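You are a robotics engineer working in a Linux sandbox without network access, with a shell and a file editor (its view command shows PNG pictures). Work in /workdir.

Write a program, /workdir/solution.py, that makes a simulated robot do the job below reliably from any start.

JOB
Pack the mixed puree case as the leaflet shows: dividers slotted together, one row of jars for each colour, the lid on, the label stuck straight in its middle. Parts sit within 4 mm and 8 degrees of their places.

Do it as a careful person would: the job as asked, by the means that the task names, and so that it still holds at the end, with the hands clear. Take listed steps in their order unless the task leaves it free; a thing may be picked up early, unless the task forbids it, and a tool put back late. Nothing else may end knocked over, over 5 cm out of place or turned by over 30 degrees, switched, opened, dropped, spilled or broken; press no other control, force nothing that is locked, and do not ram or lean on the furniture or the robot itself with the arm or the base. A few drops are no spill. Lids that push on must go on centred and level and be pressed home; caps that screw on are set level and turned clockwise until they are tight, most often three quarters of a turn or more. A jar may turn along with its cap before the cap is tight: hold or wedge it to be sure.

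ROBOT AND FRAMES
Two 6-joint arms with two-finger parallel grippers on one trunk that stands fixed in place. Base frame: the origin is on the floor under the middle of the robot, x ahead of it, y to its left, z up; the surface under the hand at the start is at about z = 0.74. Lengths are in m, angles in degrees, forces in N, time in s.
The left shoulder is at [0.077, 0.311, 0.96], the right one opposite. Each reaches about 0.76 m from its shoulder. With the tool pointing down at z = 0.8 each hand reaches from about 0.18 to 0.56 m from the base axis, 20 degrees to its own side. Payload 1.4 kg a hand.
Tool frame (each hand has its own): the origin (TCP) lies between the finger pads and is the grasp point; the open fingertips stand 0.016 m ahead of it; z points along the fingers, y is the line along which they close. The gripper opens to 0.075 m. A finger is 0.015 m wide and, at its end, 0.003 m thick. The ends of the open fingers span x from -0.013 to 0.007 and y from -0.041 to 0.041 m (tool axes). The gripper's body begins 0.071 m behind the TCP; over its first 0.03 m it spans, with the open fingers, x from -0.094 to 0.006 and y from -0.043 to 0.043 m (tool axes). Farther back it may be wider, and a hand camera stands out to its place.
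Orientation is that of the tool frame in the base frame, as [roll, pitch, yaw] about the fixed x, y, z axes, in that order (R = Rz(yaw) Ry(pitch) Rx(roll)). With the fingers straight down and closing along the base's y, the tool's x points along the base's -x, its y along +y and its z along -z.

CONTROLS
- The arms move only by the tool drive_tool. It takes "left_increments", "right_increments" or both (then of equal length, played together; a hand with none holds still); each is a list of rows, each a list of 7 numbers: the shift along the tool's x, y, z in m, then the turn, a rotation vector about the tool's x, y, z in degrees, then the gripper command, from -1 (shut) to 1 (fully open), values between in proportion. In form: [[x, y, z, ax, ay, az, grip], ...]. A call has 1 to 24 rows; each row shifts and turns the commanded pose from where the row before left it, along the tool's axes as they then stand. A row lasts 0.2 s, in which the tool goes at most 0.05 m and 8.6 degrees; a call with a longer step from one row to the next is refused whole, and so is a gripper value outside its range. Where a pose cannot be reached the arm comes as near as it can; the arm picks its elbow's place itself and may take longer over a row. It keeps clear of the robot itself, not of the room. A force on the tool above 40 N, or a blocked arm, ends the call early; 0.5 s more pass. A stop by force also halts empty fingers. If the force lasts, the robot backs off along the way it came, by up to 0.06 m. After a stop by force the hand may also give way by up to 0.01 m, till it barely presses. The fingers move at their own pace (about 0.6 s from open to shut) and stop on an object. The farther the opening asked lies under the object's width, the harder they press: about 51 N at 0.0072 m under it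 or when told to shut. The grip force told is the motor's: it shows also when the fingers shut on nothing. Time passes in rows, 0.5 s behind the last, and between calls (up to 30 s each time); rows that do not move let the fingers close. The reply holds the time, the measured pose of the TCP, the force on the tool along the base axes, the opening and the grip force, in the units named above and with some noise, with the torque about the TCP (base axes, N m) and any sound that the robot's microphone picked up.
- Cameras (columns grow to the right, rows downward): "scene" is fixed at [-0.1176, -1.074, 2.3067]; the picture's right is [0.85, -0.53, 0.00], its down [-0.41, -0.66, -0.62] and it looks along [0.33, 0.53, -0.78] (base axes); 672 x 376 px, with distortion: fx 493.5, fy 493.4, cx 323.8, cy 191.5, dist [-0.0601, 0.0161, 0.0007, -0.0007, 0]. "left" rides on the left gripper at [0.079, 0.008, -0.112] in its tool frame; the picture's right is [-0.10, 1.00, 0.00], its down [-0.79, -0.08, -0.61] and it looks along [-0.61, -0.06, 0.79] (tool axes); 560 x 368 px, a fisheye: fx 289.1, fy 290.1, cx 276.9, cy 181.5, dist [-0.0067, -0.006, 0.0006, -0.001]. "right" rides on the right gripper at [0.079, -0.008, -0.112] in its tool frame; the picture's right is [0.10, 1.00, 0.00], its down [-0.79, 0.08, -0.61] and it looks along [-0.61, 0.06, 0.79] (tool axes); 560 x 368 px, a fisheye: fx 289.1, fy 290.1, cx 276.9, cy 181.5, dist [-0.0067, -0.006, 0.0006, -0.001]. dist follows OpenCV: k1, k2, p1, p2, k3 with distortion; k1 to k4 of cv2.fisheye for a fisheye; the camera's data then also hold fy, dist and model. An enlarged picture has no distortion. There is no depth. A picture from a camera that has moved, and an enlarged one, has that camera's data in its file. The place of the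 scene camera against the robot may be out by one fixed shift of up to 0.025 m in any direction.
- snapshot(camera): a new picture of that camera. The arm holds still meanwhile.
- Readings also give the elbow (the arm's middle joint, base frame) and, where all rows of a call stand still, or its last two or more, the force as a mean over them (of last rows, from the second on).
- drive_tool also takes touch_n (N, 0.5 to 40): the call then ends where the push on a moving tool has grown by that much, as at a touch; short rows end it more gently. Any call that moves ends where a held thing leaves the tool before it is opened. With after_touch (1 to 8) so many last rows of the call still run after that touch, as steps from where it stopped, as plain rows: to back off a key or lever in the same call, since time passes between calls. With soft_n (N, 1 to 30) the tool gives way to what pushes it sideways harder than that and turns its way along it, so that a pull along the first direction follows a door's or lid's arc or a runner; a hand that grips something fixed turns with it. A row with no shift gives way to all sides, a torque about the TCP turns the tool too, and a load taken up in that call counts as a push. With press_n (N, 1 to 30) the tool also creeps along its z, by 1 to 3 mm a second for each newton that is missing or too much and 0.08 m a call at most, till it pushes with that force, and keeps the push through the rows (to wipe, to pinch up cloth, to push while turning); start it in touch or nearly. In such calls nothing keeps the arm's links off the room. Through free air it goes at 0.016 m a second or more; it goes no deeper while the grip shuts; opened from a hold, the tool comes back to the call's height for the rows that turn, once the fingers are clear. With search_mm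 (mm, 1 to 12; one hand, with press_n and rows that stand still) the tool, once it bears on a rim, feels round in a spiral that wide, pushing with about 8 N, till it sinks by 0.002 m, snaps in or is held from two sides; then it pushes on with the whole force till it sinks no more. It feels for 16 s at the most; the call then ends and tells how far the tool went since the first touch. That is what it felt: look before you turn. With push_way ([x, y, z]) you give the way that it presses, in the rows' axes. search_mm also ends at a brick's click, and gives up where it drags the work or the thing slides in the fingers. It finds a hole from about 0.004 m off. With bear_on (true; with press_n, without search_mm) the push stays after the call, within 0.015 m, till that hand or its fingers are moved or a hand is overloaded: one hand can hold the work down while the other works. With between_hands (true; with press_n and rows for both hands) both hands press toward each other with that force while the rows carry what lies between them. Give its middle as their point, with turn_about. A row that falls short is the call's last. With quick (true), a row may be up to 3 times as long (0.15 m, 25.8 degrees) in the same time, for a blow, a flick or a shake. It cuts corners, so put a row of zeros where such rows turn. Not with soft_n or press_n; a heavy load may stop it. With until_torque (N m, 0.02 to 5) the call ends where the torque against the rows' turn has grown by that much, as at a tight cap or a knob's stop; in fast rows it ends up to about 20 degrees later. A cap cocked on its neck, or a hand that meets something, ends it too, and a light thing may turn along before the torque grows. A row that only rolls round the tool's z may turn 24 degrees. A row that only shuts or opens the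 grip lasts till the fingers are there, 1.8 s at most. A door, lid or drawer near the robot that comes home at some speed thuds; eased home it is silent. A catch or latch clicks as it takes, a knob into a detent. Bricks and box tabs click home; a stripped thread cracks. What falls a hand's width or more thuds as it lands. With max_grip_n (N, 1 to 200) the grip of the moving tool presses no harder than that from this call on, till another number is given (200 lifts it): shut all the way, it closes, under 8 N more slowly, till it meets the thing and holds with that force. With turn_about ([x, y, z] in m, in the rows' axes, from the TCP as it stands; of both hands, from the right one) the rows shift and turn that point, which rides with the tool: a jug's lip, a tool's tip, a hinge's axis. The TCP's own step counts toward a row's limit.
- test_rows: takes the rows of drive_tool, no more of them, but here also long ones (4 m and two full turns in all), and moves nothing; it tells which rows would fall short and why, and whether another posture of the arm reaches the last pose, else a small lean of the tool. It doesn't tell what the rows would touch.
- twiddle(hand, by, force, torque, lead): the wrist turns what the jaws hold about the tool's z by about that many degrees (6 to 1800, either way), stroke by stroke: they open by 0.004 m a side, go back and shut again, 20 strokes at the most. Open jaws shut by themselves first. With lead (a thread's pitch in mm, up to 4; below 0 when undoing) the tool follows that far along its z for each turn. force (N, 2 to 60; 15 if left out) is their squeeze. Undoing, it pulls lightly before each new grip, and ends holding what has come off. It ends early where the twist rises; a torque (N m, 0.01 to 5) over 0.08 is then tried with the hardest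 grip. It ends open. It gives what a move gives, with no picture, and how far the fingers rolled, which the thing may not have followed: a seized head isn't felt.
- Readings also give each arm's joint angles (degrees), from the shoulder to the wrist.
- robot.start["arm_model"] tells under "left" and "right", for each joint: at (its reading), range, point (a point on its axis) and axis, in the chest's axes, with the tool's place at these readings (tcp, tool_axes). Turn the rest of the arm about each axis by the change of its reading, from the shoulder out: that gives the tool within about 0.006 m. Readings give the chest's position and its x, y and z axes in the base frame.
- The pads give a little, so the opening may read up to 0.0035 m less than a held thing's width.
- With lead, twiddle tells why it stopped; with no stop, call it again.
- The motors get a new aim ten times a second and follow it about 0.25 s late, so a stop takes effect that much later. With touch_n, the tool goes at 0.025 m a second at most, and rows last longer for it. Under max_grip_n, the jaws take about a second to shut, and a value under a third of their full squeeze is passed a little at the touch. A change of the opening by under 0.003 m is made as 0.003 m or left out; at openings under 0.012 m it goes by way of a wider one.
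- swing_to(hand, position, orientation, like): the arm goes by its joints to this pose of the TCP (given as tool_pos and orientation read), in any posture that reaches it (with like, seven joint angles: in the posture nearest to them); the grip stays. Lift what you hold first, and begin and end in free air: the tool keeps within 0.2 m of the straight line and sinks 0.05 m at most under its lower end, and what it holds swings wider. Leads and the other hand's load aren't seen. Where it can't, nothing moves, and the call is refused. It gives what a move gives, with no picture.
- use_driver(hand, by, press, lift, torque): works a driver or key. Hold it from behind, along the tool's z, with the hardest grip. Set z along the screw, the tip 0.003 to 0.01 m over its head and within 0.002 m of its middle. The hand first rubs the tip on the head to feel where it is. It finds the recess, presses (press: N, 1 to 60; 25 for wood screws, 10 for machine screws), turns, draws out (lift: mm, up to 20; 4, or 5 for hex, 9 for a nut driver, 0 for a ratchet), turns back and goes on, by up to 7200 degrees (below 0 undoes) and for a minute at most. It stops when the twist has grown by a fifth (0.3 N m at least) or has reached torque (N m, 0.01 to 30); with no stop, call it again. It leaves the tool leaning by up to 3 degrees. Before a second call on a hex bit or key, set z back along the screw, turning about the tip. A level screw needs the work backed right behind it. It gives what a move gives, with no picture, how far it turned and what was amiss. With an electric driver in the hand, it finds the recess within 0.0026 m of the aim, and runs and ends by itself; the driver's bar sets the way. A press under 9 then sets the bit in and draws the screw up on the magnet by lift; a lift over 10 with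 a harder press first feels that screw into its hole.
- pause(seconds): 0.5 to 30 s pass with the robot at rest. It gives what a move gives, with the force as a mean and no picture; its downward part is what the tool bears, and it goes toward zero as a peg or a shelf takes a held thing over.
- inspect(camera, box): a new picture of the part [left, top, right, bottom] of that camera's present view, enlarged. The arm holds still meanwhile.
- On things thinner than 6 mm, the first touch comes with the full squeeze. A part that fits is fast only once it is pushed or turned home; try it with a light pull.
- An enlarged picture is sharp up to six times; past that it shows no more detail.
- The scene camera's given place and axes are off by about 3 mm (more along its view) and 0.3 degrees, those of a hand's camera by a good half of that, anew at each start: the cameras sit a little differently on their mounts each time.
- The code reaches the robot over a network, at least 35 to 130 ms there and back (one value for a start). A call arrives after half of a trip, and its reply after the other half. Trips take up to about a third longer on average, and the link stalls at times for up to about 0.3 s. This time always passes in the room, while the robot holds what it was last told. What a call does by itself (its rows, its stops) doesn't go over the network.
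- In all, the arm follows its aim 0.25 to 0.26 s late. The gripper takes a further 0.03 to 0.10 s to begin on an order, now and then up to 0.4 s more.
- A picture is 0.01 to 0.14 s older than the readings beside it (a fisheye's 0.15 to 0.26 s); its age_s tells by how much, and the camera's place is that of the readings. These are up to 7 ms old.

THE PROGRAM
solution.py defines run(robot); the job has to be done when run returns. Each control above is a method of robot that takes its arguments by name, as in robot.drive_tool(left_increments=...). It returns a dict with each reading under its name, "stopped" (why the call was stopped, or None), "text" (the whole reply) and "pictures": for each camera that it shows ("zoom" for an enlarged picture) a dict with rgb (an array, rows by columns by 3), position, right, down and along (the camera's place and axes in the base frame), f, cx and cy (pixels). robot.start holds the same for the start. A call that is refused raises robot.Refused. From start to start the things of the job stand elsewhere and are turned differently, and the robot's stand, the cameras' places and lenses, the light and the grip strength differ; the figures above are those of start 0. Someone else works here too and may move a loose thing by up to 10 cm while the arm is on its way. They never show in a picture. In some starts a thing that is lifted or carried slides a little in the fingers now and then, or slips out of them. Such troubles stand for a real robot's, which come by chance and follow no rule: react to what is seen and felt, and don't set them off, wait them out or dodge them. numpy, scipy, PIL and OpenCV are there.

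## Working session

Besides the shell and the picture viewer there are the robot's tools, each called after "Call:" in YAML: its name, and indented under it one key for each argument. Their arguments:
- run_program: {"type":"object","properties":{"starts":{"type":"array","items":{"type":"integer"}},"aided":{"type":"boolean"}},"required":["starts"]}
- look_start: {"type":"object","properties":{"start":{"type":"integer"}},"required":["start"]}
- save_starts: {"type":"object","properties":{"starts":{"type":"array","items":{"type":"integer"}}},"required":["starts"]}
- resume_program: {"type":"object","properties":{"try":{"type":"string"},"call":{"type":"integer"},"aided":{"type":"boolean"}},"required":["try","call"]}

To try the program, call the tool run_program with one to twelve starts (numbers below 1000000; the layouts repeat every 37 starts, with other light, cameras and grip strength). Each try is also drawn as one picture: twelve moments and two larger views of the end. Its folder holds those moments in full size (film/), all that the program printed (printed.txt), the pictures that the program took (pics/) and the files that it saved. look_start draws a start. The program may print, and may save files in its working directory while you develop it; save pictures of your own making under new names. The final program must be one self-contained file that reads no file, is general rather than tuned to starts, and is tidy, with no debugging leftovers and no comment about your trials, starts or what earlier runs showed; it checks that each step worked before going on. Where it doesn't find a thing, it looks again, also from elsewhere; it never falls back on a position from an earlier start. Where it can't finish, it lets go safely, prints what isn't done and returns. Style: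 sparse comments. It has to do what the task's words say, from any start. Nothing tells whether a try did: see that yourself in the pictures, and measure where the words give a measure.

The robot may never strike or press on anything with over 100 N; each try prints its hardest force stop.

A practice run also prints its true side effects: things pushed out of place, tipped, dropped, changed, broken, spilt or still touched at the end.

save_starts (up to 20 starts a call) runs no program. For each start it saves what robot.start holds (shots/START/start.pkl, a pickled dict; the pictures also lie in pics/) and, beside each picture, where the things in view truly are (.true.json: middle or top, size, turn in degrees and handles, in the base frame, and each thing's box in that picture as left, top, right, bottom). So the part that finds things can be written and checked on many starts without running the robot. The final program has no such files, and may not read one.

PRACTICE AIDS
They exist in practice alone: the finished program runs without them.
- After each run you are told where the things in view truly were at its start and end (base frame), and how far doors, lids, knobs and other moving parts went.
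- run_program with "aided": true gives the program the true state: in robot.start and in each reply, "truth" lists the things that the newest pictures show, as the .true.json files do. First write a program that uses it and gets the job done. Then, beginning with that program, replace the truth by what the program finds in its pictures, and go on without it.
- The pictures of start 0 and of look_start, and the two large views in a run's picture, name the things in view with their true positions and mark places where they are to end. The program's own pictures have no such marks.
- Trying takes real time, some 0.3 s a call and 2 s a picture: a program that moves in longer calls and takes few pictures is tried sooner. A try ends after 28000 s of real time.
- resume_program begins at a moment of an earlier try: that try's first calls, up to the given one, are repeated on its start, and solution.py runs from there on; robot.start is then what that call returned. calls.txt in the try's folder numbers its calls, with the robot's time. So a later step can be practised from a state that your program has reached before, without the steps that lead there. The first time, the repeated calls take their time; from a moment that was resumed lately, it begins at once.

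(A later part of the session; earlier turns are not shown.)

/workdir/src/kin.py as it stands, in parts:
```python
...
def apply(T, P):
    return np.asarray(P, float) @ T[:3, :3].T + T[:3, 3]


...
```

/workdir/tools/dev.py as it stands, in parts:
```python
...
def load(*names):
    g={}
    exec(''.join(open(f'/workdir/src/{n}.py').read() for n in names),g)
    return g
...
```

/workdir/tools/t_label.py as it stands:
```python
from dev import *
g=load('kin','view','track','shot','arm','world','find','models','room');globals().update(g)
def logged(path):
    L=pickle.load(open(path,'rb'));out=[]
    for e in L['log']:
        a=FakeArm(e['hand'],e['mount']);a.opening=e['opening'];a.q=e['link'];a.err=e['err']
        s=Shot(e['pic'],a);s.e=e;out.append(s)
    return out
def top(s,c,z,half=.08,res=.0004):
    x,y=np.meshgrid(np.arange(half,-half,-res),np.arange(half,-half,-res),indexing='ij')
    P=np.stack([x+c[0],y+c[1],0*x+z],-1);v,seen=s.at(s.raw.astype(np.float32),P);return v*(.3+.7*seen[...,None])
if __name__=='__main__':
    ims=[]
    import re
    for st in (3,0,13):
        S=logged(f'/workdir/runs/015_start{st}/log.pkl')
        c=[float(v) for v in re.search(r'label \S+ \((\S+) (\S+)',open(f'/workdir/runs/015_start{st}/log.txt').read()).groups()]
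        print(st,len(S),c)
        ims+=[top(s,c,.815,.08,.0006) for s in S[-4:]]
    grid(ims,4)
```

Call:
run_program:
  starts: [0,16]
  aided: true

```text
start 0: the program ran to its end; ended at 331 s after 175 calls; force stops 0; side effects: cross strip is still touched; picture: runs/026_start0/film.png
truly, at the start (base frame, m): puree case middle [0.484, -0.066, 0.777], turned -89.0 degrees; long divider strip middle [0.332, -0.307, 0.772], turned -94.0 degrees; long divider strip middle [0.362, -0.308, 0.772], turned -94.0 degrees; short divider strip middle [0.391, -0.31, 0.773], turned -94.0 degrees; short divider strip middle [0.421, -0.312, 0.773], turned -94.0 degrees; short divider strip middle [0.451, -0.314, 0.773], turned -94.0 degrees; puree jar middle [0.385, 0.372, 0.774], turned 77.0 degrees; puree jar middle [0.639, 0.192, 0.774], turned -55.0 degrees; puree jar middle [0.348, 0.119, 0.774], turned -125.0 degrees; puree jar middle [0.454, 0.104, 0.774], turned -73.0 degrees; puree jar middle [0.472, 0.402, 0.774], turned -42.0 degrees; puree jar middle [0.552, 0.262, 0.774], turned 167.0 degrees; puree jar middle [0.44, 0.272, 0.774], turned 44.0 degrees; puree jar middle [0.544, 0.172, 0.774], turned -94.0 degrees; puree jar middle [0.581, 0.363, 0.774], turned 158.0 degrees; puree jar middle [0.357, 0.259, 0.774], turned 7.0 degrees
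truly, at the end (base frame, m): puree case middle [0.474, -0.067, 0.777], turned -88.0 degrees; long divider strip middle [0.503, -0.065, 0.769], turned 91.0 degrees; long divider strip middle [0.445, -0.067, 0.77], turned 91.0 degrees; short divider strip middle [0.475, -0.123, 0.769], turned 2.0 degrees; short divider strip middle [0.473, -0.066, 0.769], turned 2.0 degrees; short divider strip middle [0.473, -0.013, 0.792], turned 1.0 degrees; puree jar middle [0.385, 0.372, 0.774], turned 77.0 degrees; puree jar middle [0.639, 0.192, 0.774], turned -55.0 degrees; puree jar middle [0.348, 0.119, 0.774], turned -125.0 degrees; puree jar middle [0.454, 0.104, 0.774], turned -73.0 degrees; puree jar middle [0.472, 0.402, 0.774], turned -42.0 degrees; puree jar middle [0.552, 0.262, 0.774], turned 167.0 degrees; puree jar middle [0.44, 0.272, 0.774], turned 44.0 degrees; puree jar middle [0.544, 0.172, 0.774], turned -94.0 degrees; puree jar middle [0.581, 0.363, 0.774], turned 158.0 degrees; puree jar middle [0.357, 0.259, 0.774], turned 7.0 degrees
<run_path>.Trouble: the short strip 3 is caught on its way in

start 16: the program ran to its end; ended at 126 s after 61 calls; force stops 0; side effects: long strip is still touched; picture: runs/026_start16/film.png
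truly, at the start (base frame, m): puree case middle [0.499, -0.128, 0.777], turned -86.0 degrees; long divider strip middle [0.339, -0.388, 0.772], turned -92.0 degrees; long divider strip middle [0.369, -0.389, 0.772], turned -92.0 degrees; short divider strip middle [0.399, -0.39, 0.773], turned -92.0 degrees; short divider strip middle [0.429, -0.391, 0.773], turned -92.0 degrees; short divider strip middle [0.459, -0.392, 0.773], turned -92.0 degrees; puree jar middle [0.552, 0.279, 0.774], turned -173.0 degrees; puree jar middle [0.65, 0.036, 0.774], turned 43.0 degrees; puree jar middle [0.35, 0.153, 0.774], turned 67.0 degrees; puree jar middle [0.35, -0.061, 0.774], turned 29.0 degrees; puree jar middle [0.452, 0.412, 0.774], turned -61.0 degrees; puree jar middle [0.556, 0.149, 0.774], turned 161.0 degrees; puree jar middle [0.391, 0.254, 0.774], turned 145.0 degrees; puree jar middle [0.659, -0.096, 0.774], turned 154.0 degrees; puree jar middle [0.58, 0.418, 0.774], turned 10.0 degrees; puree jar middle [0.432, 0.1, 0.774], turned -78.0 degrees
truly, at the end (base frame, m): puree case middle [0.5, -0.127, 0.781], turned -85.0 degrees; long divider strip middle [0.531, -0.123, 0.825], turned 94.0 degrees; long divider strip middle [0.367, -0.389, 0.772], turned -92.0 degrees; short divider strip middle [0.397, -0.39, 0.773], turned -92.0 degrees; short divider strip middle [0.427, -0.391, 0.773], turned -92.0 degrees; short divider strip middle [0.457, -0.393, 0.773], turned -92.0 degrees; puree jar middle [0.552, 0.279, 0.774], turned -173.0 degrees; puree jar middle [0.65, 0.036, 0.774], turned 43.0 degrees; puree jar middle [0.35, 0.153, 0.774], turned 67.0 degrees; puree jar middle [0.35, -0.061, 0.774], turned 29.0 degrees; puree jar middle [0.556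, 0.149, 0.774], turned 161.0 degrees; puree jar middle [0.659, -0.096, 0.774], turned 154.0 degrees; puree jar middle [0.58, 0.418, 0.774], turned 10.0 degrees; puree jar middle [0.432, 0.1, 0.774], turned -78.0 degrees; puree jar middle [0.566, 0.062, 0.774], turned -14.0 degrees; puree jar middle [0.35, 0.378, 0.774], turned 136.0 degrees
<run_path>.Trouble: the long strip 1 is caught on its way in
```

```bash
cd /workdir && for s in 0 16; do grep -E "hover|entered|down|stopped|spot" runs/026_start$s/log.txt | cut -c1-120 | tail -22 | awk '{printf "%s | ", $0} /down 0 /{print ""}'; echo; done; cat > tools/t_truth.py <<'EOF'
from t_label import *
def err(path,ks=None):
    L=pickle.load(open(path,'rb'))['log']
    for k,e in enumerate(L):
        if not e['held'] or e['hand'] not in e['held'] or not e['truth']: continue
        name,T=e['held'][e['hand']];c=e['things']['case']
        tc=[t for t in e['truth'] if 'case' in t['name']]
        kind='strip' if 'strip' in name else 'jar' if 'jar' in name else name
        cand=[t for t in e['truth'] if kind in t['name']]
        if not cand: continue
        mid=apply(T,[0,0,(-.024 if 'long' in name else -.025) if kind=='strip' else .034])
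        t=min(cand,key=lambda t:np.linalg.norm(np.array(t['centre'])-mid))
        d=np.array(t['centre'])-mid
        dc=np.array(tc[0]['centre'])-c[:3,3]-[0,0,.0375] if tc else d*np.nan
        print(k,name,'z%.3f'%mid[2],'true-belief',d*1e3,'case',dc*1e3,'rel(own axes)',T[:3,:3].T@(d-dc)*1e3,{k:v for k,v in t.items() if k not in('name','centre','box','size','what')} if ks else '')
if __name__=='__main__':
    np.set_printoptions(precision=1)
    err(sys.argv[1],len(sys.argv)>2)
EOF
cd tools; python3 t_truth.py ../runs/026_start0/log.pkl;python3 t_truth.py ../runs/026_start16/log.pkl 1
```

```text
#10 spot right lid n190/190 odd0.6 d[-3.4  0.6  2.6] [-0.3  0.2 -0.1] 0.5353 (0.6160 -0.4100 0.7965|[ 0.  0. 80.]) | #17 spot left label n89/92 odd1.3 d[ 0.9 -4.1  3.1] [ 1.4 -0.1  2.6] 0.5667 (0.6880 0.3130 0.8150|[  0.   0. -96.]) | #22 hover [ 0.  -0.2 -0.8] | #22 entered [ 2.5  0.5 -4.1] | #23 down 0.043 [2.5 2.5 2.4] | #23 down 0 [ 0.7 -1.  -3. ] | 
#28 hover [ 1.   0.3 -0.7] | #28 entered [ 0.2  0.2 -1.6] | #29 down 0.043 [ 0.3  0.6 -0.2] | #29 down 0 [ 0.   0.4 -1.7] | 
#34 hover [0.9 0.6 1. ] | #34 entered [1.1 1.3 0.4] | #35 down 0.043 [4.9 1.8 4.4] | #35 down 0 [-0.7 -0.2 -0.9] | 
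#40 hover [2.  1.1 2.9] | #40 entered [ 0.2  0.2 -0. ] | #41 down 0.043 [1.5 0.9 2. ] | #41 down 0 [ 1.2  0.2 -1.2] | 
#46 hover [0.1 0.3 0.1] | #46 entered [ 1.4  1.2 -0.6] | #47 down 0.043 [3.4 2.5 5.8] | #47 down 0 [  2.6   2.9 -21.5] | 

#4 spot right case n134/134 odd2.0 d[  6.2  -1.3 -10.6] [3.  1.3 0.8] 0.6281 (0.4780 -0.1430 0.7400|[ 0.  0. 95.]) | #9 spot right rack n228/235 odd0.5 d[ 0.  -1.2  1.2] [ 0.6 -0.3  0.9] 0.5897 (0.4030 -0.3920 0.7400|[  0.   0. -92.]) | #10 spot right lid n166/167 odd0.7 d[-4.2 -0.   2.7] [0.  0.1 0.9] 0.4856 (0.6280 -0.4550 0.7965|[  0.   0. 110.]) | #17 spot left label n92/92 odd1.2 d[ 1.1 -4.8  3.7] [ 1.7  0.7 -1.6] 0.5688 (0.6730 0.2290 0.8150|[  0.   0. -72.]) | #22 hover [-0.5 -0.7 -1.4] | #22 entered [-1.8 -2.4 -5.2] | #23 down 0.043 [-1.  -1.8 -9.6] | 
20 long strip 1 z0.772 true-belief [-2.3  0.5 -0.4] case [-2.2 -0.6 -0.5] rel(own axes) [-1.1 -0.2  0.1] 
21 long strip 1 z0.866 true-belief [-1.2 -2.1 -1. ] case [-2.2 -0.6 -0.5] rel(own axes) [-1.5 -1.  -0.4] 
22 long strip 1 z0.833 true-belief [-1.9 -0.7 -0.7] case [-4.  -1.7 -0.5] rel(own axes) [ 0.9 -2.1 -0.2] 
26 long strip 2 z0.772 true-belief [-2.1  0.6  0.1] case [-1.5 -1.3 -0.5] rel(own axes) [-1.8 -0.7  0.6] 
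27 long strip 2 z0.865 true-belief [-0.8 -1.3 -0.1] case [-1.5 -1.3 -0.5] rel(own axes) [ 0.  -0.6  0.4] 
28 long strip 2 z0.830 true-belief [-2.5 -0.4 -0.1] case [-2.3 -1.2 -0.5] rel(own axes) [0.9 0.2 0.4] 
32 short strip 1 z0.773 true-belief [-1.4  1.3 -0.5] case [-3.1 -0.  -0.5] rel(own axes) [-1.4  1.6  0. ] 
33 short strip 1 z0.863 true-belief [-2.7  0.3 -0. ] case [-3.1 -0.  -0.5] rel(own axes) [0.4 0.3 0.5] 
34 short strip 1 z0.829 true-belief [-3.4  0.8  0.8] case [-4.6 -1.  -0.5] rel(own axes) [1.2 1.7 1.3] 
38 short strip 2 z0.773 true-belief [-1.3  0.4 -0.3] case [-2.4 -0.6 -0.5] rel(own axes) [-1.   1.   0.2] 
39 short strip 2 z0.862 true-belief [-1.2  0.6  0.7] case [-2.4 -0.6 -0.5] rel(own axes) [1.3 1.2 1.1] 
40 short strip 2 z0.829 true-belief [-1.9  0.9 -0.2] case [-2.2 -0.3 -0.5] rel(own axes) [0.3 1.2 0.3] 
44 short strip 3 z0.773 true-belief [-1.8  0.2 -0.4] case [-1.6 -0.4 -0.5] rel(own axes) [-0.6 -0.3  0.1] 
45 short strip 3 z0.865 true-belief [-2.9  0.1 -1.2] case [-1.6 -0.4 -0.5] rel(own axes) [-1.4  0.5 -0.6] 
46 short strip 3 z0.831 true-belief [-3.9  1.  -0.8] case [-4.6 -0.1 -0.5] rel(own axes) [ 0.7  1.1 -0.3] 
20 long strip 1 z0.772 true-belief [-0.5  1.   0.4] case [ 2.8  0.5 -0.5] rel(own axes) [-0.4 -3.3  0.9] {'yaw': -92.0, 'tilt': 0, 'foot_top_z': [0.748, 0.797]}
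21 long strip 1 z0.864 true-belief [4.5 0.5 1.2] case [ 2.8  0.5 -0.5] rel(own axes) [-0.  -1.8  1.7] {'yaw': 94.0, 'tilt': 3, 'foot_top_z': [0.834, 0.896]}
22 long strip 1 z0.835 true-belief [5.5 1.1 0.3] case [ 2.8 -0.6 -0.5] rel(own axes) [ 1.5 -2.9  0.8] {'yaw': 94.0, 'tilt': 1, 'foot_top_z': [0.809, 0.861]}
```

```bash
cd /workdir && ls && wc -l src/*.py tools/*
```

```text
calib.pkl
pics
runs
shots
solution.py
src
start0
tools
   183 src/arm.py
   240 src/bench.py
    31 src/dbg.py
    60 src/find.py
   165 src/jars.py
   106 src/kin.py
   174 src/models.py
    69 src/room.py
    74 src/shot.py
    96 src/strips.py
   115 src/track.py
    44 src/view.py
    87 src/world.py
    30 src/x0.py
    81 src/x1.py
    34 src/x2.py
    15 src/x3.py
    40 src/xb.py
    24 src/xh.py
    44 src/xs.py
    42 src/xv.py
     1 tools/b.sh
     2 tools/build.sh
    28 tools/cal.py
    30 tools/calib.py
    29 tools/dev.py
    49 tools/dims.py
     2 tools/mock.py
    15 tools/mont.py
    23 tools/reach.py
    87 tools/sim.py
     3 tools/simall.sh
     1 tools/stubs.py
    18 tools/t_body.py
    26 tools/t_body2.py
    11 tools/t_find.py
    20 tools/t_jar.py
    20 tools/t_label.py
    13 tools/t_label2.py
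    10 tools/t_label3.py
    18 tools/t_truth.py
  2160 total
```

```bash
cd /workdir && cat src/kin.py src/view.py src/track.py src/shot.py
```

```text
from functools import lru_cache

import numpy as np
import cv2
from scipy.optimize import linear_sum_assignment
from scipy.spatial import ConvexHull
from scipy.spatial.distance import cdist
from scipy.spatial.transform import Rotation as Rot

SIDE = {'left': 1, 'right': -1}
LO = np.radians([-148, -88, 2, -88, 2, -118])
HI = np.radians([148, 118, 175, 88, 178, 118])
FOLDED = np.radians(155)
FLIP = np.diag([-1., 1, -1])


def rx(a):
    c, s = np.cos(a), np.sin(a)
    return np.array([[1, 0, 0], [0, c, -s], [0, s, c]])


def ry(a):
    c, s = np.cos(a), np.sin(a)
    return np.array([[c, 0, s], [0, 1, 0], [-s, 0, c]])


def rz(a):
    c, s = np.cos(a), np.sin(a)
    return np.array([[c, -s, 0], [s, c, 0], [0, 0, 1]])


def pose(p=(0, 0, 0), R=None):
    T = np.eye(4)
    T[:3, 3] = p
    if R is not None:
        T[:3, :3] = R
    return T


def inv(T):
    return pose(-T[:3, :3].T @ T[:3, 3], T[:3, :3].T)


def apply(T, P):
    return np.asarray(P, float) @ T[:3, :3].T + T[:3, 3]


def rotvec(R):
    return Rot.from_matrix(R).as_rotvec()


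def rotmat(v):
    return cv2.Rodrigues(np.asarray(v, float))[0]


def wrap(a, period=2 * np.pi):
    return (a + period / 2) % period - period / 2


def aim(heading, tilt=0.):
    """Tool axes with level jaws, the fingers leaning from straight down toward the heading."""
    return rz(heading) @ ry(-tilt) @ FLIP


def pinch(heading, dip, roll):
    """Tool axes with one finger above the other, pointing along the heading and down by the dip."""
    return aim(heading, np.pi / 2 - dip) @ rz(roll)


def chain(hand, q):
    """Joint origins, joint axes and the tool's pose."""
    R0 = rz(q[0])
    base = np.array([.06, .3 * SIDE[hand], .96])
    shoulder = base + R0 @ [.02, 0, 0]
    elbow = shoulder + R0 @ ry(q[1]) @ [0, 0, .264]
    wrist = elbow + R0 @ ry(q[1] + q[2] - np.pi / 2) @ [.245, 0, .06]
    R4 = R0 @ ry(q[1] + q[2] + q[3] - np.pi)
    cross = wrist + R4 @ [0, 0, -.074]
    R5 = R4 @ rx(q[4] - np.pi / 2)
    R = R5 @ rz(q[5]) @ FLIP
    origins = np.array([base, shoulder, elbow, wrist, cross, cross])
    axes = np.array([R0[:, 2], R0[:, 1], R0[:, 1], R0[:, 1], R4[:, 0], R5[:, 2]])
    return origins, axes, pose(cross + R @ [.044, 0, .1663], R)


def fk(hand, q):
    return chain(hand, q)[2]


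def ik(hand, T):
    """Joint angles with the elbow up, and the room left to the nearest limit (below 0: out of reach)."""
    w = apply(T, [-.044, 0, -.1663]) - [.06, .3 * SIDE[hand], .96]
    yaw = np.arctan2(w[1], w[0])
    M = rz(-yaw) @ T[:3, :3] @ FLIP
    pitch = np.arctan2(M[0, 2], M[2, 2])
    swing = -np.arcsin(np.clip(M[1, 2], -1, 1))
    roll = np.arctan2(M[1, 0], M[1, 1])
    r = np.hypot(w[0], w[1]) - .02 + .074 * np.sin(pitch)
    h = w[2] + .074 * np.cos(pitch)
    a, b, d = .264, np.hypot(.245, .06), np.hypot(r, h)
    bend = np.arccos(np.clip((d * d - a * a - b * b) / (2 * a * b), -1, 1))
    q1 = np.arctan2(r, h) - np.arctan2(b * np.sin(bend), a + b * np.cos(bend))
    q2 = bend + np.arctan2(.06, .245)
    q = np.array([yaw, q1, q2, pitch + np.pi - q1 - q2, swing + np.pi / 2, roll])
    room = min((q - LO).min(), (HI - q).min(), FOLDED - q2, bend - .2 if d < a + b else (a + b - d) * 10 - .2)
    return q, room


class View:
    """A picture with its lens; points are given in the camera's frame."""

    def __init__(self, pic):
        self.raw = np.asarray(pic['rgb'])
        self.h, self.w = self.raw.shape[:2]
        self.f = np.array([pic['f'], pic.get('fy', pic['f'])], float)
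        self.c = np.array([pic['cx'], pic['cy']], float)
        self.model = pic.get('model')
        self.k = np.asarray(pic.get('dist', [0] * 5), float)
        u, _, vt = np.linalg.svd(np.c_[pic['right'], pic['down'], pic['along']])
        self.told = pose(pic['position'], u @ vt)

    def project(self, P):
        P = np.asarray(P, float)
        k = self.k
        if self.model == 'fisheye':
            r = np.hypot(P[..., 0], P[..., 1]) + 1e-12
            t = np.minimum(np.arctan2(r, P[..., 2]), 1.7)
            t2 = t * t
            xy = P[..., :2] * (t * (1 + t2 * (k[0] + t2 * (k[1] + t2 * (k[2] + t2 * k[3])))) / r)[..., None]
        else:
            xy = P[..., :2] / np.maximum(P[..., 2:], 1e-3)
            if self.model == 'radial':
                x, y = xy[..., 0], xy[..., 1]
                r2 = np.minimum(x * x + y * y, 2)
                g = 1 + r2 * (k[0] + r2 * (k[1] + r2 * k[4]))
                xy = np.stack([x * g + 2 * k[2] * x * y + k[3] * (r2 + 2 * x * x),
                               y * g + 2 * k[3] * x * y + k[2] * (r2 + 2 * y * y)], -1)
        return xy * self.f + self.c

    def rays(self, uv):
        want = (np.asarray(uv, float) - self.c) / self.f
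        xy = want.copy()
        for _ in range(6):
            if self.model == 'fisheye':
                t = np.linalg.norm(xy, axis=-1, keepdims=True) + 1e-12
                d = np.concatenate([xy * np.sin(t) / t, np.cos(t)], -1)
            else:
                d = np.concatenate([xy, np.ones_like(xy[..., :1])], -1)
            xy = xy + want - (self.project(d) - self.c) / self.f
        return d / np.linalg.norm(d, axis=-1, keepdims=True)


def sample(img, uv):
    uv = np.asarray(uv, np.float32)
    flat = uv.reshape(-1, 2)
    pad = -len(flat) % 512
    flat = np.concatenate([flat, np.zeros((pad, 2), np.float32)]).reshape(-1, 512, 2)
    out = cv2.remap(img, flat, None, cv2.INTER_LINEAR, borderMode=cv2.BORDER_REPLICATE)
    out = out.reshape(-1, *img.shape[2:])
    return out[:len(out) - pad].reshape(*uv.shape[:-1], *img.shape[2:])


def edge(a, b, side, channel=0, width=0., step=.005):
    """Samples on a line: point, tangent, the way to the brighter side, channel, ridge width."""
    a, b = np.asarray(a, float), np.asarray(b, float)
    n = max(2, int(np.linalg.norm(b - a) / step))
    P = a + (b - a) * ((np.arange(n) + .5) / n)[:, None]
    rest = np.r_[(b - a) / np.linalg.norm(b - a), side, channel, width]
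    return np.c_[P, np.tile(rest, (n, 1))]


def nudge(T, d):
    """Shift and turn a pose in its own frame."""
    return T @ pose(d[:3], rotmat(d[3:]))


def profiles(view, T, E, maps, free, reach):
    """Edge strength across each visible sample, and how a change of pose moves the sample."""
    P = E[:, :3]
    uv = view.project(apply(T, P))
    along = view.project(apply(T, P + 1e-4 * E[:, 3:6])) - uv
    across = view.project(apply(T, P + 1e-4 * E[:, 6:9])) - uv
    along /= np.linalg.norm(along, axis=1, keepdims=True) + 1e-12
    normal = np.c_[-along[:, 1], along[:, 0]]
    scale = (normal * across).sum(1)
    normal *= np.where(scale < 0, -1, 1)[:, None]
    seen = (uv > 2).all(1) & (uv < [view.w - 3, view.h - 3]).all(1) & (sample(free, uv) > .99)
    seen &= apply(T, P)[:, 2] > .01
    E, P, uv, along, normal, scale = E[seen], P[seen], uv[seen], along[seen], normal[seen], abs(scale[seen])
    if len(E) < 4:
        return None
    offs = np.arange(-reach, reach + .1, .5)
    grid = uv[:, None] + offs[None, :, None] * normal[:, None]
    half = np.maximum(E[:, 10] * scale * 5e3, np.where(E[:, 10] > 0, .9, 0))[:, None, None] * normal[:, None]
    score = np.zeros(grid.shape[:2])
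    for c, img in enumerate(maps):
        m = E[:, 9] == c
        if not m.any():
            continue
        n, t = normal[m, None], 1.5 * along[m, None]

        def rise(g):
            return sum(sample(img, g + n + k * t) - sample(img, g - n + k * t) for k in (-1, 0, 1)) / 3
        up, down = rise(grid[m] - half[m]), -rise(grid[m] + half[m])
        ridge = np.sqrt(np.maximum(up, 0) * np.maximum(down, 0))
        score[m] = np.where(E[m, 10:] > 0, ridge, up)
    score *= sample(free, grid) > .99
    J = np.stack([((view.project(apply(nudge(T, d), P)) - uv) * normal).sum(1) for d in np.eye(6) * 1e-5], 1) / 1e-5
    return np.maximum(score, 0), J, seen


def track(view, T, E, maps, free, cov, strong=.25, noise=1.):
    """Fit a model's pose in the camera to the picture's edges, given its likely pose and spread."""
    rng = np.random.default_rng(0)
    L = np.linalg.cholesky(cov + 1e-12 * np.eye(6))
    got = profiles(view, T, E, maps, free, 1)
    if got is None:
        return None
    spread = np.percentile(np.linalg.norm(got[1] @ L, axis=1), 80)
    reach = int(np.clip(3 * spread, 4, 40))
    z = np.zeros(6)
    if reach > 4:
        score, J, _ = profiles(view, T, E, maps, free, reach)
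        score = np.minimum(score / strong, 1.5).astype(np.float32)
        pick = slice(None, None, max(1, len(J) // 120))
        score, A = score[pick], 2 * (J @ L)[pick]
        Z = rng.normal(size=(2500, 6)) * 1.3
        for blur in (reach / 8, reach / 12, reach / 18, 1., .7, .5):
            blur = max(blur, .5)
            soft = cv2.dilate(score, np.ones((1, 2 * int(blur * 1.5) + 1), np.uint8))
            soft = np.pad(cv2.GaussianBlur(soft, (0, 1), 2 * blur), ((0, 0), (1, 1)))
            at = np.clip(np.rint(Z @ A.T).astype(int) + 2 * reach + 1, 0, 4 * reach + 2)
            value = soft[np.arange(len(A)), at].mean(1) - .004 * (Z ** 2).sum(1)
            best = Z[np.argsort(-value)[:50]]
            z = best[0]
            stir = np.linalg.cholesky(np.linalg.inv(A.T @ A / len(A) / (2 * blur) ** 2 * 6 + 4 * np.eye(6)))
            Z = np.r_[best, best[rng.integers(50, size=1500)] + rng.normal(size=(1500, 6)) @ stir.T]
    d = L @ z
    for reach, tol in ((4, 1.5), (3, 1.), (2, .7), (2, .7)):
        got = profiles(view, nudge(T, d), E, maps, free, reach + 1)
        if got is None:
            return None
        score, J, seen = got
        offs = np.arange(-reach - 1, reach + 1.1, .5)
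        k = np.argmax((score * np.exp(-.5 * (offs / (1.5 * reach)) ** 2))[:, 1:-1], 1) + 1
        i = np.arange(len(k))
        for _ in range(2):
            k = np.clip(k + (score[i, k + 1] > score[i, k]) - 1 * (score[i, k - 1] > score[i, k]), 1, len(offs) - 2)
        a, b, c = score[i, k - 1], score[i, k], score[i, k + 1]
        miss = offs[k] + np.clip(.25 * (a - c) / np.minimum(a - 2 * b + c, -1e-9), -.5, .5)
        clear = np.clip(b / strong * 2 - .6, 0, 1) * (b >= np.maximum(a, c))
        A, z0 = J @ L, np.linalg.solve(L, d)
        dz = np.zeros(6)
        for _ in range(5):
            w = clear / (1 + ((miss - A @ dz) / tol) ** 2) ** 2 / noise ** 2
            H = A.T @ (w[:, None] * A) + np.eye(6)
            dz = np.linalg.solve(H, A.T @ (w * miss) - z0)
        d = L @ (z0 + dz)
    miss = miss - A @ dz
    good = np.zeros(len(E), bool)
    good[seen] = (clear > .5) & (abs(miss) < 1)
    info = J.T @ (w[:, None] * J)
    return {'T': nudge(T, d), 'info': info, 'pull': np.linalg.solve(info + 1e-3 * np.eye(6), J.T @ (w * miss)),
            'cov': L @ np.linalg.inv(H) @ L.T, 'good': good, 'seen': seen, 'shift': d, 'miss': miss,
            'share': good.sum() / seen.sum(), 'count': int(good.sum()), 'odd': np.linalg.norm(z0 + dz)}


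def finger_outline(half):
    """Corners of one finger (tool axes) at half an opening."""
    return np.array([[x, half + y, z] for z, back, thick in FINGER for x, y in ((.006, 0), (.006, thick), (back, 0), (back, thick * .6))])


FINGER = [(.016, -.008, .003), (.005, -.016, .005), (-.005, -.022, .0075), (-.015, -.028, .0105),
          (-.03, -.037, .0165), (-.045, -.055, .022), (-.062, -.09, .025)]


class Shot(View):
    """A hand camera's picture with colour maps, and the part of it that the hand leaves free."""

    def __init__(self, pic, arm):
        super().__init__(pic)
        self.hand, self.mount, self.arm = arm.hand, arm.mount, arm
        arm.moved_to(ik(arm.hand, self.told @ inv(arm.mount))[0])
        self.link = arm.q + arm.play
        self.free = np.ones((self.h, self.w), np.float32)
        for side in (1, -1):
            self.hide(apply(inv(self.mount), finger_outline(arm.opening / 2) * [1, side, 1]), 5)
        self.hide(apply(inv(self.mount), [[x, y, z] for x in (-.094, .006) for y in np.linspace(-.05, .05, 7)
                                          for z in (-.064, -.11)]), 5)
        if self.model == 'fisheye':
            u, v = np.meshgrid(np.arange(self.w) - self.c[0], np.arange(self.h) - self.c[1])
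            self.free[np.hypot(u, v) > 1.02 * self.f[0]] = 0
        rgb = cv2.GaussianBlur(self.raw.astype(np.float32), (0, 0), .6)
        px = rgb[::3, ::3][self.free[::3, ::3] > 0]
        grey = np.full(3, 110, np.float32)
        for limit in (.3, .15):
            n = px / grey
            plain = (np.ptp(n, axis=1) < limit * n.max(1)) & (px.mean(1) > 45) & (px.max(1) < 235)
            if plain.sum() > 50:
                tint = np.median(px[plain] / px[plain].mean(1, keepdims=True), axis=0)
                grey = 110 * tint
        self.rgb = rgb / grey
        log = np.log(self.rgb + .08)
        self.rg, self.gb = log[..., 0] - log[..., 1], log[..., 1] - log[..., 2]
        self.blue = np.ascontiguousarray(self.rgb[..., 2])
        self.looks = {}

    def hide(self, P, margin):
        hull = cv2.convexHull(np.clip(self.project(P), -2000, 2000).astype(np.int32))
        cv2.fillPoly(self.free, [hull], 0)
        cv2.polylines(self.free, [hull], True, 0, 2 * margin)

    def camera(self):
        return true_tool(self.hand, self.link, self.arm.err) @ self.mount

    def pixels(self, P):
        return self.project(apply(inv(self.camera()), P))

    def at(self, img, P):
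        """A map's values at points in the room, and whether each is in sight."""
        Q = apply(inv(self.camera()), P)
        uv = self.project(Q)
        seen = (Q[..., 2] > .01) & (uv > 0).all(-1) & (uv < [self.w - 1, self.h - 1]).all(-1)
        return sample(img, uv), seen & (sample(self.free, uv) > .99)

    def colour(self, name):
        """How much each pixel has a named look, from 0 to 1."""
        if name not in self.looks:
            rg, gb = self.rg, self.gb
            margin = {'purple': lambda: np.minimum(-gb - .2, rg - .08),
                      'green': lambda: np.minimum(gb - .22, -rg - .2),
                      'orange': lambda: np.minimum(rg - .44, gb - .25),
                      'brown': lambda: np.minimum(np.minimum(rg - .08, .46 - rg), gb - .2),
                      'teal': lambda: np.minimum(-rg - .13, .2 - abs(gb)),
                      'tinted': lambda: np.hypot(rg, gb) - .27,
                      'white': lambda: np.log(self.rgb.min(2) + .08) / 16,
                      'line': lambda: cv2.morphologyEx(self.blue, cv2.MORPH_TOPHAT, np.ones((9, 9))) / 4 - .07}[name]()
            self.looks[name] = np.clip(.5 + margin / .12, 0, 1)
        return self.looks[name]
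```

```bash
cd /workdir && cat src/arm.py src/world.py
```

```text
class Trouble(Exception):
    pass


class Slipped(Trouble):
    pass


def reading(reply, hand):
    return pose(reply[hand + '_tool_pos'], Rot.from_euler('xyz', reply[hand + '_orientation'], degrees=True).as_matrix())


def difference(A, B):
    """The nudge that takes pose A to pose B."""
    M = inv(A) @ B
    return np.r_[M[:3, 3], rotvec(M[:3, :3])]


def between(A, B, s):
    return nudge(A, s * difference(A, B))


def shifted(T, d):
    return pose(T[:3, 3] + d, T[:3, :3])


def true_tool(hand, q, err):
    """The tool's pose with the errors of stand, joints and hand mount."""
    base = pose([.06, .3 * SIDE[hand], .96])
    q = q + err[6:12] + err[18:24] * (q - [0, .4, 1.4, 1., 1.57, 0])
    return nudge(nudge(base, err[:6]) @ inv(base) @ fk(hand, q), err[12:18])


class Arm:
    PLAY = np.radians([.15, .07, .05, .05, .07, .09])
    DEAD = np.radians([.03, .05, .05, .08, .08, .15])
    STIFF = np.array([80., 80, 80, 35, 35, 35])

    def __init__(self, robot, hand):
        self.robot, self.hand = robot, hand
        self.friction = np.radians([[.3, 1.1, .7, .65, .65, .7], [.3, 1.1, 1.1, .55, .65, .65]])
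        self.err = np.zeros(24)
        self.cmd = reading(robot.start, hand)
        self.mount = inv(self.cmd) @ View(robot.start['pictures'][hand]).told
        self.q = ik(hand, self.cmd)[0]
        self.play = np.zeros(6)
        self.way = np.zeros(6)
        self.opening = robot.start[hand + '_opening']
        self.grip, self.synced = 1., False
        self.held, self.in_hand = None, None

    def moved_to(self, q):
        self.play = np.clip(self.play - (q - self.q), -self.PLAY, self.PLAY)
        self.q = q

    def link(self):
        return self.q + self.play

    def tool(self):
        return true_tool(self.hand, self.link(), self.err)

    def solve(self, T):
        """Link angles that truly put the tool at T, and the room left to the limits."""
        guess = T
        for _ in range(4):
            q, room = ik(self.hand, guess)
            guess = guess @ inv(true_tool(self.hand, q, self.err)) @ T
        return q, room

    def sag(self, q):
        origins, axes, T = chain(self.hand, q)
        return np.cross(axes, T[:3, 3] - origins)[:, 2] * 9.81 * (self.held.weight if self.held else 0) / self.STIFF

    def take(self, reply):
        self.moved_to(ik(self.hand, reading(reply, self.hand))[0])
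        self.opening = reply[self.hand + '_opening']

    def send(self, poses, still=1, **options):
        rows, at = [], self.cmd
        for T in poses:
            d = difference(at, T)
            n = int(max(np.linalg.norm(d[:3]) / .049, np.linalg.norm(d[3:]) / .148)) + 1
            for k in range(n):
                step = difference(between(at, T, k / n), between(at, T, (k + 1) / n))
                rows.append([*map(float, step[:3]), *map(float, np.degrees(step[3:])), self.grip])
            at = T
        rows += [[0.] * 6 + [self.grip]] * still
        for k in range(0, len(rows), 24):
            reply = self.robot.drive_tool(**{self.hand + '_increments': rows[k:k + 24]}, **options)
            why = reply['stopped'] or ('out of reach' in reply['text'] and 'a pose is out of reach')
            if why:
                self.take(reply)
                self.cmd, self.synced = reading(reply, self.hand), False
                self.way[:] = 0
                LOG('stopped', self.hand, why)
                raise (Slipped if self.held and 'left' in why else Trouble)(why)
        self.cmd = at
        return reply

    def sync(self):
        """Make the commanded pose known again; needs free air."""
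        T = fk(self.hand, self.q)
        angles = Rot.from_matrix(T[:3, :3]).as_euler('xyz', degrees=True)
        try:
            reply = self.robot.swing_to(hand=self.hand, position=T[:3, 3].tolist(), orientation=angles.tolist())
        except self.robot.Refused:
            return
        self.take(reply)
        self.cmd, self.synced = T, True
        self.way[:] = 0

    def follow(self, path, still=1, care=.9):
        """Run through link angles, leading each joint by its friction and play."""
        q, play, way = self.q.copy(), self.play.copy(), self.way.copy()
        lead = ik(self.hand, self.cmd)[0] - q - self.sag(q)
        poses = []
        for link in path:
            e = link - q - play
            go = abs(e) > self.DEAD
            sign = np.sign(e)
            friction = np.where(sign > 0, *self.friction)
            fresh = go & (sign != way)
            lead = np.where(fresh, sign * friction * care, lead)
            if not poses and len(path) > 1 and fresh.any():
                poses.append(fk(self.hand, q + lead + self.sag(q)))
            play = np.where(go, -sign * self.PLAY, play)
            q = np.where(go, link - play, q)
            way = np.where(go, sign, way)
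            poses.append(fk(self.hand, np.clip(q + lead + self.sag(q), LO + .005, HI - .005)))
        before = self.q
        reply = self.send(poses, still)
        if len(path) > 1:
            self.q, self.play = q, play
        self.take(reply)
        self.way = way
        lag = (ik(self.hand, self.cmd)[0] - self.q - self.sag(self.q)) * way
        slid = (self.q - before) * way > .02
        if len(path) > 1 and slid.any():
            steady = slid & (lag > 0) & (lag < .03)
            self.friction += .15 * (lag - self.friction) * steady * np.array([way > 0, way < 0])
        if abs(lag).max() > .12:
            self.synced = False

    def miss(self, T, point=(0, 0, 0)):
        """How far a point of the tool is from where pose T has it, and the turn between them."""
        now = self.tool()
        return apply(T, point) - apply(now, point), np.linalg.norm(difference(now, T)[3:])

    def settle(self, T, tol=.0005, point=(0, 0, 0), tries=7):
        link = self.solve(T)[0]
        for _ in range(tries):
            d, turn = self.miss(T, point)
            if np.linalg.norm(d * [1, 1, .5]) < tol and turn < 12 * tol:
                return True
            e = link - self.q - self.play
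            stuck = (np.sign(e) == self.way) & (abs(e) > self.DEAD) & (self.play * self.way > -.5 * self.PLAY)
            self.follow([link + stuck * self.way * .001], care=.75)
        return False

    def through(self, stops, pace=.02, still=1):
        """Go along straight lines, by about the pace in each row."""
        poses = []
        for A, B in zip([self.tool()] + stops, stops):
            d = difference(A, B)
            n = int(max(np.linalg.norm(d[:3]) / pace, np.linalg.norm(d[3:]) / min(.1, 6 * pace))) + 1
            poses += [between(A, B, (k + 1) / n) for k in range(n)]
        self.follow(self.links(poses), still)

    def line(self, T, pace=.02, still=1):
        self.through([T], pace, still)

    def links(self, poses):
        solved = [self.solve(T) for T in poses]
        if min(room for _, room in solved) < -.1:
            raise Trouble('a pose is out of reach')
        return [q for q, _ in solved]

    def fingers(self, width, force=None, rows=2):
        self.grip = float(np.clip(2 * width / .075 - 1, -1, 1))
        self.take(self.send([], rows, **({'max_grip_n': force} if force else {})))
        return self.opening


class Calibration:
    """One filter over both arms' hidden errors and the places of the things they look at."""
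    JITTER = np.diag([.0004] * 3 + [.0012] * 3) ** 2

    def __init__(self, arms):
        self.arms = arms
        self.slots = {'left': 0, 'right': 24}
        spread = [.01] * 3 + [.012, .025, .008] + [.008, .015, .015, .03, .025, .01] + \
            [.003] * 3 + [.005, .005, .04] + [.007] * 6
        self.x = np.zeros(48)
        self.P = np.diag(spread * 2) ** 2
        for hand in arms:
            for p in ([.35, .1, .85], [.35, .5, .85], [.5, .3, .85]):
                q = ik(hand, pose(np.multiply(p, [1, SIDE[hand], 1]), aim(0, .2)))[0]
                H = self.slopes(lambda x: true_tool(hand, q, self.errors(hand, x)), self.own(hand))[:3]
                self.P -= self.P @ H.T @ np.linalg.solve(H @ self.P @ H.T + np.eye(3) * .012 ** 2, H @ self.P)

    def own(self, hand):
        return list(range(self.slots[hand], self.slots[hand] + 24))

    def errors(self, hand, x):
        return x[self.slots[hand]:self.slots[hand] + 24]

    def slopes(self, f, which, x=None):
        x = self.x if x is None else x
        T, H = f(x), np.zeros((6, len(x)))
        for i in which:
            y = x.copy()
            y[i] += 1e-5
            M = inv(T) @ f(y)
            H[:, i] = np.r_[M[:3, 3], M[2, 1], M[0, 2], M[1, 0]] / 1e-5
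        return H

    def put(self, name, T, spread=.02, turn=.1, height=0.):
        """Start anew on where a thing stands."""
        if name not in self.slots:
            self.slots[name] = len(self.x)
            self.x = np.r_[self.x, np.zeros(4)]
            self.P = np.pad(self.P, (0, 4))
        i = self.slots[name]
        self.x[i:i + 4] = *T[:3, 3], np.arctan2(T[1, 0], T[0, 0])
        self.P[i:i + 4] = self.P[:, i:i + 4] = 0
        self.P[i:i + 4, i:i + 4] = np.diag([spread, spread, height + 1e-5, turn]) ** 2

    def loosen(self, name, spread=.002, turn=.015):
        i = self.slots[name]
        self.P[i:i + 4, i:i + 4] += np.diag([spread, spread, 0, turn]) ** 2

    def place(self, name, x=None):
        x = self.x if x is None else x
        i = self.slots[name]
        return pose(x[i:i + 3], rz(x[i + 3]))

    def relative(self, shot, name):
        def f(x):
            return inv(true_tool(shot.hand, shot.link, self.errors(shot.hand, x)) @ shot.mount) @ self.place(name, x)
        return f, self.own(shot.hand) + list(range(self.slots[name], self.slots[name] + 4))

    def jitter(self, T):
        """The camera's own unsteadiness as a spread of the seen thing's pose."""
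        R, p = T[:3, :3].T, T[:3, 3]
        A = np.block([[R, -R @ np.cross(np.eye(3), p)], [np.zeros((3, 3)), R]])
        return A @ self.JITTER @ A.T

    def expect(self, shot, name):
        f, which = self.relative(shot, name)
        H, T = self.slopes(f, which), f(self.x)
        return T, H @ self.P @ H.T + self.jitter(T)

    def learn(self, shot, name, fit):
        f, which = self.relative(shot, name)
        seen = fit['T']
        noise = np.linalg.inv(fit['info'] + 1e-3 * np.eye(6)) + self.jitter(seen)
        x = self.x.copy()
        for _ in range(3):
            H = self.slopes(f, which, x)
            gain = self.P @ H.T @ np.linalg.inv(H @ self.P @ H.T + noise)
            x = self.x + gain @ (difference(f(x), seen) + fit['pull'] + H @ (x - self.x))
        self.x = x
        self.P = self.P - gain @ H @ self.P
        self.P = (self.P + self.P.T) / 2
        own = self.own(shot.hand)[:18]
        self.P[own, own] += np.array([5e-5] * 3 + [1.5e-4] * 9 + [5e-5] * 3 + [1.5e-4] * 3) ** 2
        for hand, arm in self.arms.items():
            arm.err = self.errors(hand, x)
```

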